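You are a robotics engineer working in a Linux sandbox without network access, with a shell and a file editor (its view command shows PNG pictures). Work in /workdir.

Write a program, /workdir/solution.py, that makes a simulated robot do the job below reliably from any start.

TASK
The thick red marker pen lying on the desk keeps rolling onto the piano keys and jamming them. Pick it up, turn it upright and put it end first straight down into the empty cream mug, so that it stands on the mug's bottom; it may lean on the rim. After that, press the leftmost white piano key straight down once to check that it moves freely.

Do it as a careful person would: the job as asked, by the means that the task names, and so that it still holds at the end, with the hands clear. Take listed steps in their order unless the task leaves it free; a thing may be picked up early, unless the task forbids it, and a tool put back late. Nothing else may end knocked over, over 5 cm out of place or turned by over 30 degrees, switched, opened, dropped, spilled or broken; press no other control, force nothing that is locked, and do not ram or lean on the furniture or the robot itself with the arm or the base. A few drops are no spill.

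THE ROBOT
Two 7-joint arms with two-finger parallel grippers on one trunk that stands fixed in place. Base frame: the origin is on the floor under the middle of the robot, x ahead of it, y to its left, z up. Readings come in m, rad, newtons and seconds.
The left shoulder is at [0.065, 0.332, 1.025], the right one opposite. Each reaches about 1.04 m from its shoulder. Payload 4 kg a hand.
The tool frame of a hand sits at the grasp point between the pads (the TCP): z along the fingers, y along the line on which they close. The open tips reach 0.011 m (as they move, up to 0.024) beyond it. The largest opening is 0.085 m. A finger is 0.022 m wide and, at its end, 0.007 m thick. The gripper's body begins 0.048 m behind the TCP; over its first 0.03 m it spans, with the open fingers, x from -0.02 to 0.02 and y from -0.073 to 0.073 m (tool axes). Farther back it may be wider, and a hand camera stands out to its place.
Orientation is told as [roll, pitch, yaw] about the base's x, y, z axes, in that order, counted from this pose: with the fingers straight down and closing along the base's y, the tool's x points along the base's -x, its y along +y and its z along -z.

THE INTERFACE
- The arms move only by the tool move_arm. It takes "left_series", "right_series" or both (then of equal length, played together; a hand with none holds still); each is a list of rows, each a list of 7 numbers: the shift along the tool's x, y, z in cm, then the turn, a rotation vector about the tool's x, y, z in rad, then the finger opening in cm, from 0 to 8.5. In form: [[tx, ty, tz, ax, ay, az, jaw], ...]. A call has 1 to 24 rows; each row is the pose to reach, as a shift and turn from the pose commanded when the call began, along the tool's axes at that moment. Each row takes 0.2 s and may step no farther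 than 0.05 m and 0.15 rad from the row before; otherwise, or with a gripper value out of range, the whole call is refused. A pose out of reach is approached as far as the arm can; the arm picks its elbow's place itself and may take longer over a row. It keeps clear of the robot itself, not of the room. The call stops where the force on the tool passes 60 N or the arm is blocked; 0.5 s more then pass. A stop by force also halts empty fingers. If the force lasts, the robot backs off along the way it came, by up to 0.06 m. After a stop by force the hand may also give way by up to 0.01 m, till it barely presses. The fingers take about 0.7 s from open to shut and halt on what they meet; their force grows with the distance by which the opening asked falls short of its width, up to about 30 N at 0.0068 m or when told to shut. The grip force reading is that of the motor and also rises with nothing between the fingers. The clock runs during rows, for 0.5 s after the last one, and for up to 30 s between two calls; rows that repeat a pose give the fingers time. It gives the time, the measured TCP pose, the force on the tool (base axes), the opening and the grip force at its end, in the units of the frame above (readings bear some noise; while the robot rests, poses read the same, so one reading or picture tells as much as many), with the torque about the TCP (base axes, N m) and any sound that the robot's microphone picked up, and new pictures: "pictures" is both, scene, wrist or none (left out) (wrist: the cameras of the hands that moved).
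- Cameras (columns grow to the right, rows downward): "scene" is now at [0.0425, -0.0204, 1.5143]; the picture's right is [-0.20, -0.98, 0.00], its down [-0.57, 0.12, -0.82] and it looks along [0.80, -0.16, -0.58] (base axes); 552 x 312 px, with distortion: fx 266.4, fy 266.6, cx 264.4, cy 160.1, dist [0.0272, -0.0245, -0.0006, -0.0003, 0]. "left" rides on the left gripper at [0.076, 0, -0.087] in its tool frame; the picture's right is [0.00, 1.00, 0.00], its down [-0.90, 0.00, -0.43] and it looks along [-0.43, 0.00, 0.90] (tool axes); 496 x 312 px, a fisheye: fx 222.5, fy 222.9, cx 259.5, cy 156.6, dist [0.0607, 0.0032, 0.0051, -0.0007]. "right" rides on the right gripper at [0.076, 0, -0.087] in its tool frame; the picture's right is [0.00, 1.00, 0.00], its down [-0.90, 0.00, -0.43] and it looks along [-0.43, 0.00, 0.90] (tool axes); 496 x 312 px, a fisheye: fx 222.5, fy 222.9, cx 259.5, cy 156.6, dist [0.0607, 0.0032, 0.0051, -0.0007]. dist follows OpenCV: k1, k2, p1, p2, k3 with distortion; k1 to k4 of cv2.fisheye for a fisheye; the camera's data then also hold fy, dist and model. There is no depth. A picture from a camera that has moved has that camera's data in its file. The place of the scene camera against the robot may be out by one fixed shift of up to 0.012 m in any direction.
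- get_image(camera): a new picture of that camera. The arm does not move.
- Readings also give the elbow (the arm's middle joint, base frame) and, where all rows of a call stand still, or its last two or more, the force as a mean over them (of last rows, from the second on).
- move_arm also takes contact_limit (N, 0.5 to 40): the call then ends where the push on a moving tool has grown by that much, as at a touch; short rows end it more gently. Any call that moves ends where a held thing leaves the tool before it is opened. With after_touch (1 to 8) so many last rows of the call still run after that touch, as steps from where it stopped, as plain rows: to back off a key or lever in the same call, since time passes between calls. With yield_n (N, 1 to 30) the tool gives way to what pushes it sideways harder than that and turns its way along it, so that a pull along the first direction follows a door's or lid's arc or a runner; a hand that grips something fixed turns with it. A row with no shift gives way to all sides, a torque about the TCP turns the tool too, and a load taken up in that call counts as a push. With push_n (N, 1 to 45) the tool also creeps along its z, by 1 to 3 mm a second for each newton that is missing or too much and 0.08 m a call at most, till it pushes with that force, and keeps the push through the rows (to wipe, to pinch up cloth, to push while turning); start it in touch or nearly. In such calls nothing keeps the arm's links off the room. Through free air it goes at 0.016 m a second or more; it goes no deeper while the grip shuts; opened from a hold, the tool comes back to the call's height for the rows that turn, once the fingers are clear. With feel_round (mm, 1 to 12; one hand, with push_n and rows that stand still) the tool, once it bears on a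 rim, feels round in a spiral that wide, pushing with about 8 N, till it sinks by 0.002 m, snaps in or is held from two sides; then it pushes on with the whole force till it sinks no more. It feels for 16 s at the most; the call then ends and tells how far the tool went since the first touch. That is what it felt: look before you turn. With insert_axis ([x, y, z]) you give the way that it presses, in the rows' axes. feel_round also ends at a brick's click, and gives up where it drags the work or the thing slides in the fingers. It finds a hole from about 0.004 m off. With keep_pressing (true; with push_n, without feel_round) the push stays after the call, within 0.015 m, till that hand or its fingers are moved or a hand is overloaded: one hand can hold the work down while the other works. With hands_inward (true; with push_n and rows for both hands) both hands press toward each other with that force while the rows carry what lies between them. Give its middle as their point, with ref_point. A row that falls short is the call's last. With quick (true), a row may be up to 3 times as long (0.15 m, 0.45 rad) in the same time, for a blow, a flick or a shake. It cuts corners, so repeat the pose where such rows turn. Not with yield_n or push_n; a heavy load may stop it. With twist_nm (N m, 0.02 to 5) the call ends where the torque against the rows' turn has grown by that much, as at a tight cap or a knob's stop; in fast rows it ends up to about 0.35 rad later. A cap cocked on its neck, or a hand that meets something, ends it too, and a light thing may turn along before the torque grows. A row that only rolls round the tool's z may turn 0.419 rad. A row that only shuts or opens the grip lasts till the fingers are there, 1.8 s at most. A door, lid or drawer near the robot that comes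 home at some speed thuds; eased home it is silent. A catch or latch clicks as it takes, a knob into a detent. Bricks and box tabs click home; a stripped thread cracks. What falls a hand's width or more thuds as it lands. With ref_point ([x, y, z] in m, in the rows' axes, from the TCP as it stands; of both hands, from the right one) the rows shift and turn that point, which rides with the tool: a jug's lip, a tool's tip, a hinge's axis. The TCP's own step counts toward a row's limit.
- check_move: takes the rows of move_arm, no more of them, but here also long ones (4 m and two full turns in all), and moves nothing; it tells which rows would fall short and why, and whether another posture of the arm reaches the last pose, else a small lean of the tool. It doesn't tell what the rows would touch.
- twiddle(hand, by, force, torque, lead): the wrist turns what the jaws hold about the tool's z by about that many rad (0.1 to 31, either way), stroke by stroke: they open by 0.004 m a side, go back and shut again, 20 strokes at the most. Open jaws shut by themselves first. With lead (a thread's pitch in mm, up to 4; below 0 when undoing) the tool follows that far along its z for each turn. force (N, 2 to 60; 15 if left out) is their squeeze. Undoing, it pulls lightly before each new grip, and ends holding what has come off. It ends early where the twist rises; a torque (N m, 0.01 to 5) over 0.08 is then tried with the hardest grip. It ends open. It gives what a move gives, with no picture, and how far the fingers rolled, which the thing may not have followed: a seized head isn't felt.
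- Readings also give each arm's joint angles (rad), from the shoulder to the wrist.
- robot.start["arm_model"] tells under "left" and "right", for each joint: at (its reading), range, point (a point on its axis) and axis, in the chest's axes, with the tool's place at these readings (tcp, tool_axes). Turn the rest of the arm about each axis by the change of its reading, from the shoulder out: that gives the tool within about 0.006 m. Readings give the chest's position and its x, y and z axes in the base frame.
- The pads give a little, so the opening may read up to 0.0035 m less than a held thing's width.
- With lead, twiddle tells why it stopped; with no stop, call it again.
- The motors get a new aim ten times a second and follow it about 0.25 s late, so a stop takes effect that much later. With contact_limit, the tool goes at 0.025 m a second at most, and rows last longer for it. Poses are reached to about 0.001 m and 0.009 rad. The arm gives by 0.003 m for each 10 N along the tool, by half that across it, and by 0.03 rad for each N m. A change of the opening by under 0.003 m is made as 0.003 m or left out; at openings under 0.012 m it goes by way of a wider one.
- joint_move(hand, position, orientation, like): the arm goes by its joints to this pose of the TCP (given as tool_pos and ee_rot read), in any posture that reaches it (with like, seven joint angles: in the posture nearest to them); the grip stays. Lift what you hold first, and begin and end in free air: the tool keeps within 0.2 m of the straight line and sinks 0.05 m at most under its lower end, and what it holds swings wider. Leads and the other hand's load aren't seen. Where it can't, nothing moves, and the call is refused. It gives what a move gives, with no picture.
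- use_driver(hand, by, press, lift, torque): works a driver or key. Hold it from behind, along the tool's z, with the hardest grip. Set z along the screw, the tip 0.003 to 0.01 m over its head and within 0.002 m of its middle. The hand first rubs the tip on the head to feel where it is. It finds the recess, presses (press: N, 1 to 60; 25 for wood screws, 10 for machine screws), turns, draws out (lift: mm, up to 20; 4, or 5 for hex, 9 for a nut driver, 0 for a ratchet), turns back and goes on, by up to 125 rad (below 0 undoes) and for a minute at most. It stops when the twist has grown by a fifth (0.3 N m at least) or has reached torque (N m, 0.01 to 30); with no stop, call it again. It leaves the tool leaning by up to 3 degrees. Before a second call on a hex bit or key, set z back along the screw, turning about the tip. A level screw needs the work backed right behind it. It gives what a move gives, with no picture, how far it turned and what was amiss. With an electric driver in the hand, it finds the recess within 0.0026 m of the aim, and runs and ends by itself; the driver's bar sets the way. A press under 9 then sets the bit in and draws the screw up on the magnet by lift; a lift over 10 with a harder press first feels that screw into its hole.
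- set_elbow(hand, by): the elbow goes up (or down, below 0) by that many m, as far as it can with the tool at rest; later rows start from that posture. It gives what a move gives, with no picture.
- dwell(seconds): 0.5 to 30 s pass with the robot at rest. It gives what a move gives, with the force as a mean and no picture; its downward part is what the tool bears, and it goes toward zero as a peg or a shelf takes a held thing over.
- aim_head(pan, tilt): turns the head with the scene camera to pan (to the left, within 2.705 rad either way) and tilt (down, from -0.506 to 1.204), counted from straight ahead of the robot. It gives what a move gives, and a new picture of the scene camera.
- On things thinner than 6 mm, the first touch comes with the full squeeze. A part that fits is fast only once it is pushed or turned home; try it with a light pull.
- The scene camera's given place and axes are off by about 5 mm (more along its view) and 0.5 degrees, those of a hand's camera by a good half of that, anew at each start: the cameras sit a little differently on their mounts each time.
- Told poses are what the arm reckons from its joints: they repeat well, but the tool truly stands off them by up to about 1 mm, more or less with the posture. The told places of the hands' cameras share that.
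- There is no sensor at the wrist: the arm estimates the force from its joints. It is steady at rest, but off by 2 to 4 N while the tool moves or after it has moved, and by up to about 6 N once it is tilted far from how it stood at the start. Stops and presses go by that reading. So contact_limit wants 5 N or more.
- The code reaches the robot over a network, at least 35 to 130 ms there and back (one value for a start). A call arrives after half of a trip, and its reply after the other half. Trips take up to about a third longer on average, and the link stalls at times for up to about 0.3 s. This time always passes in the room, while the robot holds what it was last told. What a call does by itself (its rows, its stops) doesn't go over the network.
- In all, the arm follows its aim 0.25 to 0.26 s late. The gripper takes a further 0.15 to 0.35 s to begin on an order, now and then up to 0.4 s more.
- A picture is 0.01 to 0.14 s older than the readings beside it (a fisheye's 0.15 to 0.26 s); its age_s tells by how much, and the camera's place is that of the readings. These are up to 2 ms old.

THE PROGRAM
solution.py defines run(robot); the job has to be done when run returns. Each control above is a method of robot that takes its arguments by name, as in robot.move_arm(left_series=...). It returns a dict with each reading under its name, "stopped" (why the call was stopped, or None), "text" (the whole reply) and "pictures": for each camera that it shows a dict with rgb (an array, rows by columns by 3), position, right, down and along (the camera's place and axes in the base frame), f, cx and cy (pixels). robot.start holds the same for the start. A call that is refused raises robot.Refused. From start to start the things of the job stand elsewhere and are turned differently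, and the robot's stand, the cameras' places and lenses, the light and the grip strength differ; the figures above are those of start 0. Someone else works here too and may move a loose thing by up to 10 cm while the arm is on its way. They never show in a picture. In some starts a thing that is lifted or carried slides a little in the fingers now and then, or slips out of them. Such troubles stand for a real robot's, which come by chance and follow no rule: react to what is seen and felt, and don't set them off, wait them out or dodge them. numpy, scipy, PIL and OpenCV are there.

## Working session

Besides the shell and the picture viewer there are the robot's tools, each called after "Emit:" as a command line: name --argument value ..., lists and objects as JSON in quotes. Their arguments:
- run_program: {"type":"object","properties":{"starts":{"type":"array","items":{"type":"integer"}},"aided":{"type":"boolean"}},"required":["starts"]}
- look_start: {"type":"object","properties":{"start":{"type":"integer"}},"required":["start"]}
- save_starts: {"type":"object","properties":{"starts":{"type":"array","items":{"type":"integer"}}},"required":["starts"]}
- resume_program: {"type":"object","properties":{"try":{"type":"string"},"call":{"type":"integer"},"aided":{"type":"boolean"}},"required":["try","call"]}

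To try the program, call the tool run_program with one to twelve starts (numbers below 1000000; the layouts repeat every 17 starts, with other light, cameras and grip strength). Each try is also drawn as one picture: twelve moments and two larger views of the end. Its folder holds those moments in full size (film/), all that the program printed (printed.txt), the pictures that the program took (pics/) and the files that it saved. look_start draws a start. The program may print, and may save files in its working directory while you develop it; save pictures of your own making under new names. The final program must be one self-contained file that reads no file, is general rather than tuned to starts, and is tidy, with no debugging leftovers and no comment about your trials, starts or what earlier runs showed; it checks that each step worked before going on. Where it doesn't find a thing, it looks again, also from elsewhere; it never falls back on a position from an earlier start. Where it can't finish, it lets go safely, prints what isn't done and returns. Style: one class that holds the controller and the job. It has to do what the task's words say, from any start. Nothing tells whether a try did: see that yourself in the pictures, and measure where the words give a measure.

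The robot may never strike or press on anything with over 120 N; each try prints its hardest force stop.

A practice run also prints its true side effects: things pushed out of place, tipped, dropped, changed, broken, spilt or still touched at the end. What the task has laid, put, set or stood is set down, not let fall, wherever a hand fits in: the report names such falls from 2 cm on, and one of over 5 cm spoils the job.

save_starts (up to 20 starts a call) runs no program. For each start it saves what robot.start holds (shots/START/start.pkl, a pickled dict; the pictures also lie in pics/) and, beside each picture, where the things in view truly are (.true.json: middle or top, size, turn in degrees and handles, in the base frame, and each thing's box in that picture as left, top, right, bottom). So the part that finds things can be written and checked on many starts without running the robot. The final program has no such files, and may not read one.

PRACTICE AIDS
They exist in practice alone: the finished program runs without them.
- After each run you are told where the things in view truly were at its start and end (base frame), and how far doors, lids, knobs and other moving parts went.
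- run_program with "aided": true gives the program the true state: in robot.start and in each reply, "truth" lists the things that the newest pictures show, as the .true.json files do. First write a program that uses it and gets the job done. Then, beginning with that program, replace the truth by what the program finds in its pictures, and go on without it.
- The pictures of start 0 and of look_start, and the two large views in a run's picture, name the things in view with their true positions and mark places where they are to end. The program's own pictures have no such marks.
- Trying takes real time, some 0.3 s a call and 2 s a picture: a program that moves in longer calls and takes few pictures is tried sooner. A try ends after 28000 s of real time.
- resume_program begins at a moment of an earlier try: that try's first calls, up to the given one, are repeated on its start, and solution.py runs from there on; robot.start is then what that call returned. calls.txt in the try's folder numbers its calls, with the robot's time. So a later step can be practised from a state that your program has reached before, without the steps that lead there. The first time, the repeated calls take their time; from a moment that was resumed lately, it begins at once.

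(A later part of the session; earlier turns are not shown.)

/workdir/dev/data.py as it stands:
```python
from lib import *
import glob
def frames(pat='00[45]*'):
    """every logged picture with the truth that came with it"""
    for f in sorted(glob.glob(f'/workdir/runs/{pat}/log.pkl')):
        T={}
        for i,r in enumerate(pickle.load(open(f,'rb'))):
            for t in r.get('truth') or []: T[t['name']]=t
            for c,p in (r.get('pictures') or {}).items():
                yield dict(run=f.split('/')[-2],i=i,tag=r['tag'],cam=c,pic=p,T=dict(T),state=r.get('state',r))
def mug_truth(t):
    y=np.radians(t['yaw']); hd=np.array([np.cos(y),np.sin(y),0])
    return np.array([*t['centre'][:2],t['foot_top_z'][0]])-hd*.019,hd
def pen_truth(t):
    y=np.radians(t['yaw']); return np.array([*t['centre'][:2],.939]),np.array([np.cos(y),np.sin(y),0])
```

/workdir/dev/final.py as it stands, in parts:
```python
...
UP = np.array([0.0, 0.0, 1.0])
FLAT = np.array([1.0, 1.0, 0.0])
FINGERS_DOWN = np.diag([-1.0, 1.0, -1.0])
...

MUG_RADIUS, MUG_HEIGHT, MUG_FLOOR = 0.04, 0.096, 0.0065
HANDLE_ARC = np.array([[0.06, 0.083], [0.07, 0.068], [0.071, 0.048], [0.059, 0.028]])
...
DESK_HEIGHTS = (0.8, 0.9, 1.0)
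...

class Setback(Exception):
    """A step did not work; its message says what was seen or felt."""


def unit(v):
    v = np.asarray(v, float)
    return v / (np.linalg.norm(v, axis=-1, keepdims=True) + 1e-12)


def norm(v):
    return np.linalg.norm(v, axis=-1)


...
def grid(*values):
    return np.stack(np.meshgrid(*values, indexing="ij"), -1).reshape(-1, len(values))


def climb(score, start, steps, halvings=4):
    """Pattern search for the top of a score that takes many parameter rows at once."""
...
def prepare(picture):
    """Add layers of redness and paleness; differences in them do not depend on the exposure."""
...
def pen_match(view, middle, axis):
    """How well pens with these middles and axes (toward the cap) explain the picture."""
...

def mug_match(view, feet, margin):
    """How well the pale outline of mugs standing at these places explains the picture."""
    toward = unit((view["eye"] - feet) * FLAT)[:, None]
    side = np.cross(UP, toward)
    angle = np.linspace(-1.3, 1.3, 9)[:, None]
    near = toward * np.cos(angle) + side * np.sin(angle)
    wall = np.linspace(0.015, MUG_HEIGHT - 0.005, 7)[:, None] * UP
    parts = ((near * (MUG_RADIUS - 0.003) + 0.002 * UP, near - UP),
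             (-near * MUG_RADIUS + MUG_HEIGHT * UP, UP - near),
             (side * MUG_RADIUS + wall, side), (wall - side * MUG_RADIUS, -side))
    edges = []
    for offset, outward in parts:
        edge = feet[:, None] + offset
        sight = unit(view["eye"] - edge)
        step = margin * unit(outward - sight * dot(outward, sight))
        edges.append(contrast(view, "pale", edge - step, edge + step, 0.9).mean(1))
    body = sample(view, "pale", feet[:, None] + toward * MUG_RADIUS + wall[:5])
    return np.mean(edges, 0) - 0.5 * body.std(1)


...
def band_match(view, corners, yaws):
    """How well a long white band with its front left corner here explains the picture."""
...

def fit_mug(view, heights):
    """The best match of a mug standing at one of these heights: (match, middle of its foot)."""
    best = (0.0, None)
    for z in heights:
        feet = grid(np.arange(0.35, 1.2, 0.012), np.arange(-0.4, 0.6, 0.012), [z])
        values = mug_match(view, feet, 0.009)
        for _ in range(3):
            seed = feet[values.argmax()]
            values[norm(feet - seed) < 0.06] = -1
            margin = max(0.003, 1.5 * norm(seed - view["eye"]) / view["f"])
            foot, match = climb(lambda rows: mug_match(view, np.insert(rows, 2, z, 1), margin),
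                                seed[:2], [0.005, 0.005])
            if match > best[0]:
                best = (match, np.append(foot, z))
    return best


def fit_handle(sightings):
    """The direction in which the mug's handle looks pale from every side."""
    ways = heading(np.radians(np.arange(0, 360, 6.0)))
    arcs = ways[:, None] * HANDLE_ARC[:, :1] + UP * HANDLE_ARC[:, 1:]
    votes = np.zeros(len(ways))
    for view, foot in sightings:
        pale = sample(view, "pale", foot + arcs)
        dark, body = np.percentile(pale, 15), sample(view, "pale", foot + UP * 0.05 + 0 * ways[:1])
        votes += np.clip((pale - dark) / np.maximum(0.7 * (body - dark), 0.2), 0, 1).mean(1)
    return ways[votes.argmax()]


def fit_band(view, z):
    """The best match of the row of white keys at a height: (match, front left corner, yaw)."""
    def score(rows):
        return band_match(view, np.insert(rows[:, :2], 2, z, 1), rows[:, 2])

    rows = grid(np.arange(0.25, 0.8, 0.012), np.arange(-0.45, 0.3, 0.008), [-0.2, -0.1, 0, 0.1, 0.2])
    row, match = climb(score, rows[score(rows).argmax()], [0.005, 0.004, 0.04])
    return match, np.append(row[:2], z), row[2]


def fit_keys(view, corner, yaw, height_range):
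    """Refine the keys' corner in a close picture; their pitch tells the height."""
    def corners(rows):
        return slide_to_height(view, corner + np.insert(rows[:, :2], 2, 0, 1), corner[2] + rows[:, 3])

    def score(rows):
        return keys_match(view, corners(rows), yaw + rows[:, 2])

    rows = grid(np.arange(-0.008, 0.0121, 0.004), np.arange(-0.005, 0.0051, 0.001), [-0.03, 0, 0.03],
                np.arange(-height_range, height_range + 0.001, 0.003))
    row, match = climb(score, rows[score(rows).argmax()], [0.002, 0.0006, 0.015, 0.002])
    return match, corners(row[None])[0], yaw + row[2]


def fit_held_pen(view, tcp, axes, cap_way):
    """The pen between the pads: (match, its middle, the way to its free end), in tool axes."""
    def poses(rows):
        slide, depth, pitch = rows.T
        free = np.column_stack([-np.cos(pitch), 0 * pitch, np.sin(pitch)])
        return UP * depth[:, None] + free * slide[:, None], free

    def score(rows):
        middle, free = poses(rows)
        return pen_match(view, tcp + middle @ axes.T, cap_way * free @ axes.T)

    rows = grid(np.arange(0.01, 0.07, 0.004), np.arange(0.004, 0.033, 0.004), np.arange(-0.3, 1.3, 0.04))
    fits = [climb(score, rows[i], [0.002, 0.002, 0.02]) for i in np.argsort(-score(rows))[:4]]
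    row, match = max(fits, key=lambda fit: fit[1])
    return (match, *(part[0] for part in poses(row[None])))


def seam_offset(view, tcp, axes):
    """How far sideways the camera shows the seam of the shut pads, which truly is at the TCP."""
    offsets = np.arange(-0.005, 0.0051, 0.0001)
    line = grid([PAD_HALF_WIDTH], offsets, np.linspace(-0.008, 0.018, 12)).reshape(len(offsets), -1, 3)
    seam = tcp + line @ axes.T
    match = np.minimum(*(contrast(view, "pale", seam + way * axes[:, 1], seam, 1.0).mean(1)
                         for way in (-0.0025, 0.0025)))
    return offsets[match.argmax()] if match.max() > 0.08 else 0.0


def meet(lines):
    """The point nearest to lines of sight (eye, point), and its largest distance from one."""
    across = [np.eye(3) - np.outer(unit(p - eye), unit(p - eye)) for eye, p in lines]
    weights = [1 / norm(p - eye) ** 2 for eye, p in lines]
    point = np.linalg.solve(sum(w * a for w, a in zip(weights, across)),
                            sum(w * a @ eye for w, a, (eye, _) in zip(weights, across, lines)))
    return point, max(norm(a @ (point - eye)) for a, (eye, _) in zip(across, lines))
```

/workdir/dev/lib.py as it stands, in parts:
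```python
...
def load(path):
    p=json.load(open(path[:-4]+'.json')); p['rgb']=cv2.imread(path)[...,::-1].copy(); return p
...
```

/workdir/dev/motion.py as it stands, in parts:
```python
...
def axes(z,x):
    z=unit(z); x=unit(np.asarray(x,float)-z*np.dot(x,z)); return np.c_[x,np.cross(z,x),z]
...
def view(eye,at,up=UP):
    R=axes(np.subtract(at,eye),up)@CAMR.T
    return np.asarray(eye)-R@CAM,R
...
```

View /workdir/pics/z.png

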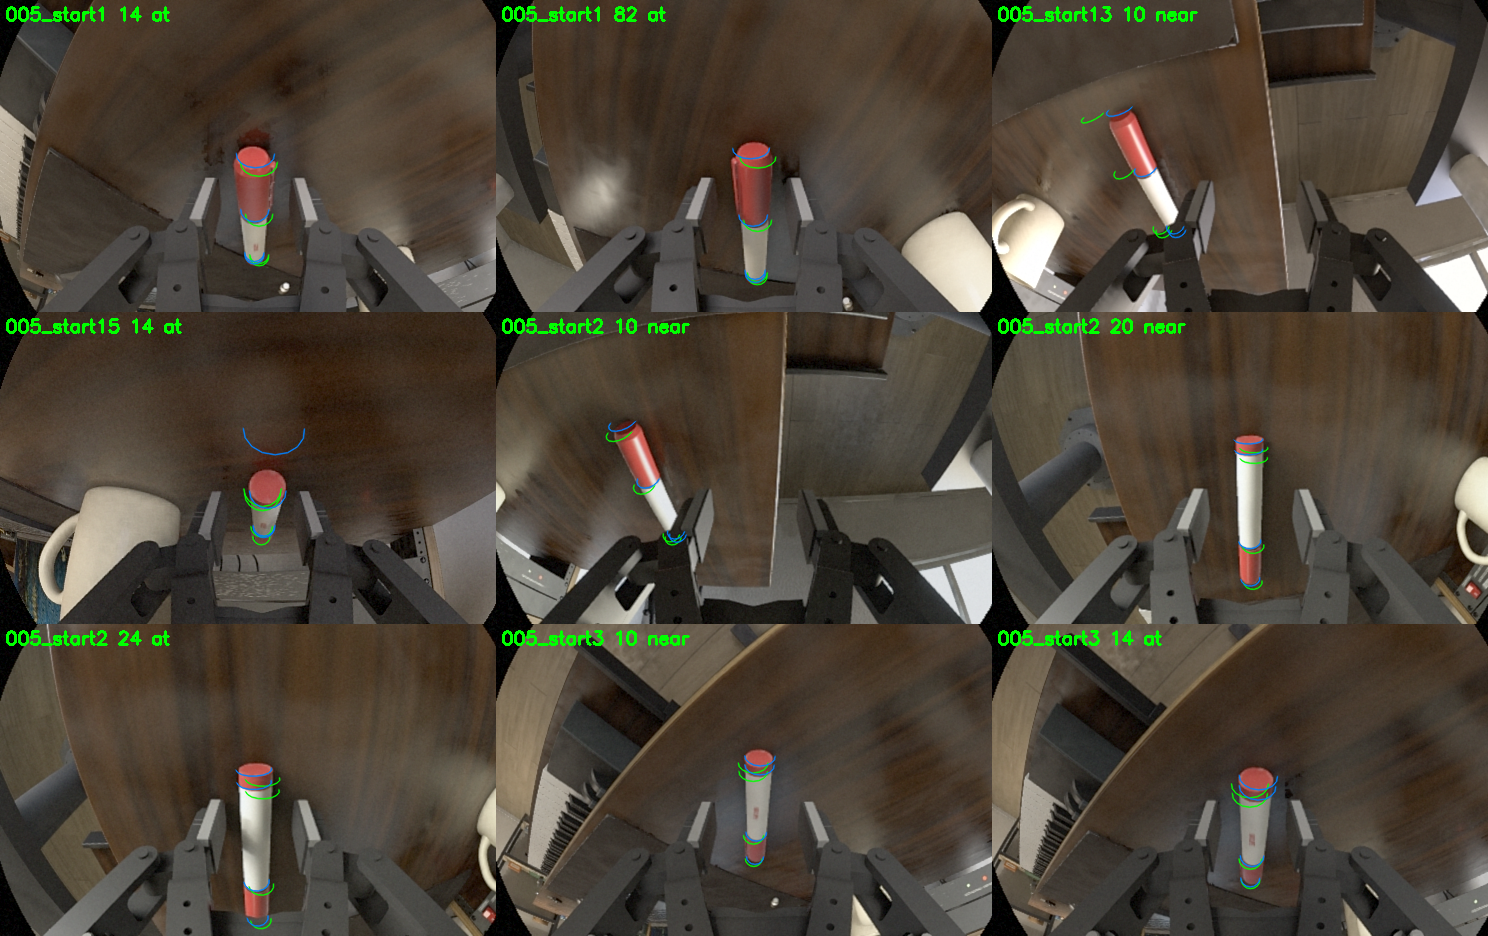

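```bash
cd /workdir/dev; cat > t_misc.py <<'E'
from data import *
import final as F, collections, time
from final import *
np.set_printoptions(precision=1,suppress=True,linewidth=200)
G=collections.defaultdict(dict)
for f in frames('00[45]*'):
    if f['tag']=='survey' and f['i']<6: G[f['run']][f['cam']]=f
for run,g in G.items():
    t=time.time(); c,hd=mug_truth(g['right']['T']['mug']); V=[prepare(f['pic']) for f in g.values()]
    fits=[fit_mug(v,DESK_HEIGHTS) for v in V]
    p,miss=meet([(v['eye'],q+UP*.048) for v,(m,q) in zip(V,fits)]); z1=p[2]-.048
    fits2=[fit_mug(v,[z1]) for v in V]
    p2,miss2=meet([(v['eye'],q+UP*.048) for v,(m,q) in zip(V,fits2)]); z2=p2[2]-.048
    f3=[fit_mug(v,[.93]) for v in V]
    h=fit_handle([(v,q) for v,(m,q) in zip(V,f3)])
    rad=[1e3*(q-c)@unit((c-v['eye'])*FLAT) for v,(m,q) in zip(V,f3)]
    print(run,list(g),np.round([m*10 for m,q in fits],1),'z1 %.1f miss %.1f z2 %.1f miss %.1f'%(1e3*(z1-.93),miss*1e3,1e3*(z2-.93),miss2*1e3),'handle err %.0f'%np.degrees(np.arccos(min(1,h@hd))),'radial',np.array(rad),'%.1fs'%(time.time()-t))
E
python t_misc.py
cat > t_held.py <<'E'
from data import *
import final as F, collections, time
from final import *
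np.set_printoptions(precision=1,suppress=True,linewidth=200)
def fit(view,tcp,axes,depth,cap_way):
    def poses(rows):
        free=np.column_stack([-np.cos(rows[:,1]),0*rows[:,1],np.sin(rows[:,1])])
        return UP*depth+free*rows[:,:1],free
    def score(rows):
        m,f=poses(rows); return pen_match(view,tcp+m@axes.T,cap_way*f@axes.T)
    rows=grid(np.arange(.01,.07,.002),np.arange(-.3,1.3,.02))
    fits=[climb(score,rows[i],[.001,.01]) for i in np.argsort(-score(rows))[:4]]
    return max(fits,key=lambda a:a[1])
for f in frames('00[45]*'):
    if f['cam']!='left' or f['tag'] not in('closed','lift','carried','hover'): continue
    st=f['state']; p=np.array(st['left_tool_pos']); R=Rotation.from_euler('xyz',st['left_ee_rot']).as_matrix()@FINGERS_DOWN
    if st['left_grip_width']<.005: continue
    if f['tag']=='closed':
        c,u=pen_truth(f['T']['marker pen']); m=R.T@(c-p); a=R.T@u; way=-np.sign(a[0]); fr=a*way
        s=m[0]/fr[0]; depth=m[2]-s*fr[2]; pitch=np.arcsin(fr[2]); print(); print(f['run'],'slide %.1f depth %.1f pitch %.0f way %d'%(s*1e3,depth*1e3,np.degrees(pitch),way),end=' | ')
    row,match=fit(prepare(f['pic']),p,R,depth,way)
    print('%s %.2f ds %.1f dp %.1f'%(f['tag'][:2],match,1e3*(row[0]-s),np.degrees(row[1]-pitch)),end=' | ')
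E
python t_held.py; python - <<'E'
import pickle
L=pickle.load(open('/workdir/runs/005_start2/log.pkl','rb'))
r=[r for r in L if r['tag']=='press'][-1]; print(); print([k for k in r if k not in L[1]]); print(r['text'][-400:])
E
```

```text
004_start0 ['scene', 'left', 'right'] [5.9 5.4 4.3] z1 112.0 miss 81.9 z2 148.1 miss 277.7 handle err 3 radial [ 8.6  2.8 10.2] 3.4s
005_start1 ['scene', 'left', 'right'] [7.3 5.5 5. ] z1 121.1 miss 86.0 z2 115.5 miss 184.1 handle err 4 radial [ 5.9 -0.5  7. ] 3.1s
005_start13 ['scene', 'left', 'right'] [5.9 5.6 6.4] z1 -8.5 miss 18.2 z2 3.6 miss 5.5 handle err 1 radial [4.5 5.5 0.3] 3.0s
005_start15 ['scene', 'left', 'right'] [6.9 5.2 6.4] z1 9.4 miss 9.0 z2 6.2 miss 3.8 handle err 8 radial [6.6 6.5 4. ] 3.4s
005_start2 ['scene', 'left', 'right'] [6.2 5.8 7.4] z1 -7.9 miss 3.9 z2 6.5 miss 4.2 handle err 3 radial [14.  -0.5 14.5] 3.6s
005_start3 ['scene', 'left', 'right'] [7.3 6.1 4.9] z1 -1.6 miss 11.4 z2 3.1 miss 8.8 handle err 167 radial [10.4  3.3  2.1] 3.2s
005_start4 ['scene', 'left', 'right'] [7.4 5.2 4.5] z1 20.3 miss 9.5 z2 8.8 miss 4.8 handle err 1 radial [ 7.  11.2  9.9] 3.0s
005_start5 ['scene', 'left', 'right'] [7.4 5.7 4.5] z1 -3.7 miss 3.6 z2 0.9 miss 1.9 handle err 1 radial [6.1 6.4 4.6] 2.9s
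005_start6 ['scene', 'left', 'right'] [8.6 5.2 5.1] z1 10.7 miss 13.0 z2 7.6 miss 8.8 handle err 1 radial [-4.5  9.6  6.4] 3.4s

004_start0 slide 37.6 depth 20.2 pitch 20 way 1 | cl 0.32 ds -3.6 dp -0.1 | li 0.32 ds -3.2 dp -0.2 | ca 0.61 ds -3.5 dp 0.7 | ho 0.53 ds 19.4 dp 7.3 | 
005_start1 slide 37.7 depth 19.9 pitch 20 way -1 | cl 0.24 ds -9.2 dp -34.0 | li 0.20 ds -8.3 dp -24.4 | 
005_start1 slide 37.1 depth 19.2 pitch 15 way -1 | cl 0.25 ds -9.1 dp -23.9 | li 0.22 ds -8.6 dp -23.9 | 
005_start1 slide 37.2 depth 19.6 pitch 10 way -1 | cl 0.24 ds -5.2 dp -2.0 | 
005_start1 slide 36.8 depth 18.5 pitch 10 way -1 | cl 0.30 ds -4.5 dp -2.3 | li 0.28 ds -3.5 dp -1.8 | ca 0.33 ds -0.7 dp -1.4 | ho 0.38 ds 35.3 dp 27.9 | 
005_start13 slide 37.8 depth 20.0 pitch 20 way 1 | cl 0.41 ds 0.1 dp -0.1 | li 0.39 ds -1.3 dp 0.3 | ca 0.58 ds -3.5 dp 0.2 | ho 0.56 ds 18.4 dp 7.1 | 
005_start15 slide 38.7 depth 22.6 pitch 38 way 1 | cl 0.42 ds -1.6 dp 0.6 | li 0.48 ds -3.8 dp -0.3 | 
005_start15 slide 38.6 depth 19.6 pitch 20 way -1 | cl 0.61 ds -3.8 dp -0.6 | li 0.54 ds -4.9 dp 5.3 | ca 0.58 ds 0.2 dp -0.7 | ho 0.72 ds -2.1 dp -1.3 | 
005_start2 slide 38.1 depth 18.2 pitch 0 way 1 | cl 0.35 ds 31.1 dp 70.3 | li 0.35 ds 36.6 dp 69.9 | ca 0.48 ds 28.4 dp 14.5 | ho 0.45 ds 21.3 dp 69.5 | 
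005_start3 slide 37.3 depth 20.3 pitch 20 way 1 | cl 0.40 ds -5.7 dp 1.0 | li 0.38 ds -5.4 dp 1.1 | ca 0.61 ds -5.5 dp 1.4 | ho 0.63 ds 12.8 dp 8.7 | 
005_start4 slide 38.2 depth 20.3 pitch 20 way 1 | cl 0.40 ds -6.5 dp 1.0 | li 0.38 ds -6.2 dp 0.7 | ca 0.62 ds -6.1 dp 0.1 | ho 0.58 ds -6.2 dp -0.4 | 
005_start5 slide 37.8 depth 20.1 pitch 20 way -1 | cl 0.49 ds -6.5 dp 9.1 | li 0.47 ds -7.3 dp 9.3 | 
005_start5 slide 37.9 depth 19.9 pitch 20 way -1 | cl 0.52 ds -6.8 dp 9.1 | li 0.48 ds -5.5 dp 6.9 | ca 0.58 ds -2.1 dp 26.8 | ho 0.58 ds 5.4 dp 23.0 | 
005_start6 slide 37.7 depth 20.6 pitch 20 way 1 | cl 0.52 ds -6.8 dp 1.9 | li 0.49 ds -7.5 dp 1.7 | ca 0.53 ds -7.1 dp 1.1 | ho 0.57 ds -6.3 dp 1.5 | 
["right joints allow a turn about the tool's z of", 'heard', 'stopped in row 20 (right hand)']
 [0.3, -0.1971, 1.3438]
right joints allow a turn about the tool's z of: [6.283, -1.047]
chest position: [0.0001, 0.0001, 1.0248]
chest axes: [[1.0, 0.0, 0.0], [0.0, 1.0, 0.0], [0.0, 0.0, 1.0]]
head pan, tilt: [0.098, 0.702]
heard: click
stopped in row 20 (right hand): the force on the tool changed by as much as was asked; the commanded pose now lies on the row's line, as far along as the tool got
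```

```bash
cd /workdir/dev; python - <<'E'
s=open('final.py').read()
def cut(a,b,new):
    global s
    i=s.index(a); j=s.index(b) if b else len(s); s=s[:i]+new+s[j:]
cut('class Setback','def unit','')
cut('def fit_mug','def fit_handle','''def fit_mug(views, heights):
    """The best match of a mug standing at one of these heights: (match, middle of its foot)."""
    def score(feet, sharp):
        return np.mean([mug_match(view, feet, sharp) for view in views], 0)

    feet = grid(np.arange(0.4, 1.15, 0.012), np.arange(-0.3, 0.55, 0.012), heights)
    values, fits = score(feet, False), []
    for _ in range(3):
        seed = feet[values.argmax()]
        values[norm(feet - seed) < 0.06] = -1
        fits.append(climb(lambda rows: score(rows, True), seed, [0.005, 0.005, 0.005 * (len(heights) > 1)]))
    foot, match = max(fits, key=lambda fit: fit[1])
    return match, foot


''')
cut('def fit_band','def fit_keys','''def fit_band(views, heights):
    """The best match of the row of white keys at one of these heights: (match, corner, yaw)."""
    def score(rows):
        return np.mean([band_match(view, rows[:, :3], rows[:, 3]) for view in views], 0)

    rows = grid(np.arange(0.25, 0.75, 0.012), np.arange(-0.4, 0.25, 0.008), heights, [-0.12, 0, 0.12])
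    row, match = climb(score, rows[score(rows).argmax()], [0.005, 0.004, 0.005 * (len(heights) > 1), 0.04])
    return match, row[:3], row[3]


''')
cut('def fit_held_pen','def seam_offset','')
cut('def meet',None,'')
s=s.replace('def mug_match(view, feet, margin):','def mug_match(view, feet, sharp):')
s=s.replace('''    edges = []
    for offset''','''    margin = np.maximum(0.003, 1.5 * norm(feet - view["eye"]) / view["f"])[:, None, None] if sharp else 0.009
    edges = []
    for offset''')
s=s.replace('near * (MUG_RADIUS - 0.003) + 0.002 * UP','near * MUG_FOOT_RADIUS')
s=s.replace('MUG_RADIUS, MUG_HEIGHT, MUG_FLOOR = 0.04, 0.096, 0.0065','MUG_RADIUS, MUG_FOOT_RADIUS, MUG_HEIGHT, MUG_FLOOR = 0.04, 0.034, 0.096, 0.0065')
open('final.py','w').write(s.rstrip()+'\n')
E
cat > t_misc.py <<'E'
from data import *
import final as F, collections, time
from final import *
np.set_printoptions(precision=1,suppress=True,linewidth=200)
G=collections.defaultdict(dict)
for f in frames('00[45]*'):
    if f['tag']=='survey' and f['i']<6: G[f['run']][f['cam']]=f
for fr,h in((.034,.096),(.037,.096),(.04,.096),(.037,.099),(.034,.099)):
    F.MUG_FOOT_RADIUS=fr;F.MUG_HEIGHT=h; R=[];M=[]
    for run,g in G.items():
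        c,hd=mug_truth(g['right']['T']['mug']); V=[prepare(f['pic']) for f in g.values()]
        f3=[fit_mug([v],[.93]) for v in V]; M.append([m for m,q in f3])
        R.append([1e3*(q-c)@unit((c-v['eye'])*FLAT) for v,(m,q) in zip(V,f3)])
    print(fr,h,np.mean(R,0),np.std(R,0),np.mean(M,0)*10)
F.MUG_FOOT_RADIUS=.034;F.MUG_HEIGHT=.096
for run,g in G.items():
    t=time.time(); c,hd=mug_truth(g['right']['T']['mug']); V=[prepare(f['pic']) for f in g.values()]
    m,p=fit_mug(V,np.arange(.7,1.1,.015)); t1=time.time()
    k=np.array(g['right']['T']['bottom c piano key']['handles'][0])+[-.024,.01175,0]
    mk,pk,yk=fit_band(V[:2],p[2]+np.arange(-.12,.04,.02))
    print(run,'mug %.2f'%m,1e3*(p-c),'%.1fs'%(t1-t),'keys %.2f'%mk,1e3*(pk-k),'%.1f'%np.degrees(yk),'%.1fs'%(time.time()-t1))
E
python t_misc.py
```

```text
0.034 0.096 [5.7 3.8 5.8] [5.  4.1 4.5] [7.7 8.1 6.9]
0.037 0.096 [8.4 7.1 8.2] [5.1 3.8 4.4] [7.7 8.2 7. ]
0.04 0.096 [10.7  9.3 10.6] [5.7 4.  5.2] [7.7 8.2 7. ]
0.037 0.099 [6.2 4.3 5.7] [5.2 4.4 4.4] [7.7 8.2 7.1]
0.034 0.099 [4.4 1.6 3.9] [4.7 4.3 4.4] [7.7 8.2 7. ]
004_start0 mug 0.57 [ 3.7 -2.8  2.5] 10.8s keys 0.94 [ 7.9 -2.5 -3.4] -3.0 4.1s
005_start1 mug 0.70 [ 5.4  1.4 -1.2] 12.4s keys 0.91 [-7.6 -0.5  6.6] 1.4 4.6s
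005_start13 mug 0.70 [-3.8 -4.4  4.1] 14.0s keys 0.93 [ 12.4 -15.7 -12.2] -3.3 5.3s
005_start15 mug 0.80 [-4.   5.3  5.6] 15.4s keys 0.89 [1.3 3.3 1.9] -1.7 4.8s
005_start2 mug 0.67 [-6.1  1.8  7.5] 14.5s keys 0.93 [5.1 8.5 4.1] -3.4 5.0s
005_start3 mug 0.70 [-3.   0.8  4.4] 15.1s keys 0.94 [11.1  0.8 -3.7] -3.2 5.1s
005_start4 mug 0.73 [-2.3  0.2  8.1] 14.0s keys 0.92 [ 1.4 -6.5  0.9] -0.4 4.7s
005_start5 mug 0.80 [3.9 3.7 1.3] 13.1s keys 0.93 [ 7.5  1.5 -4.1] -0.3 4.6s
005_start6 mug 0.72 [-5.6  3.3  6.6] 14.8s keys 0.80 [1.1 9.5 5.9] -2.6 5.1s
```

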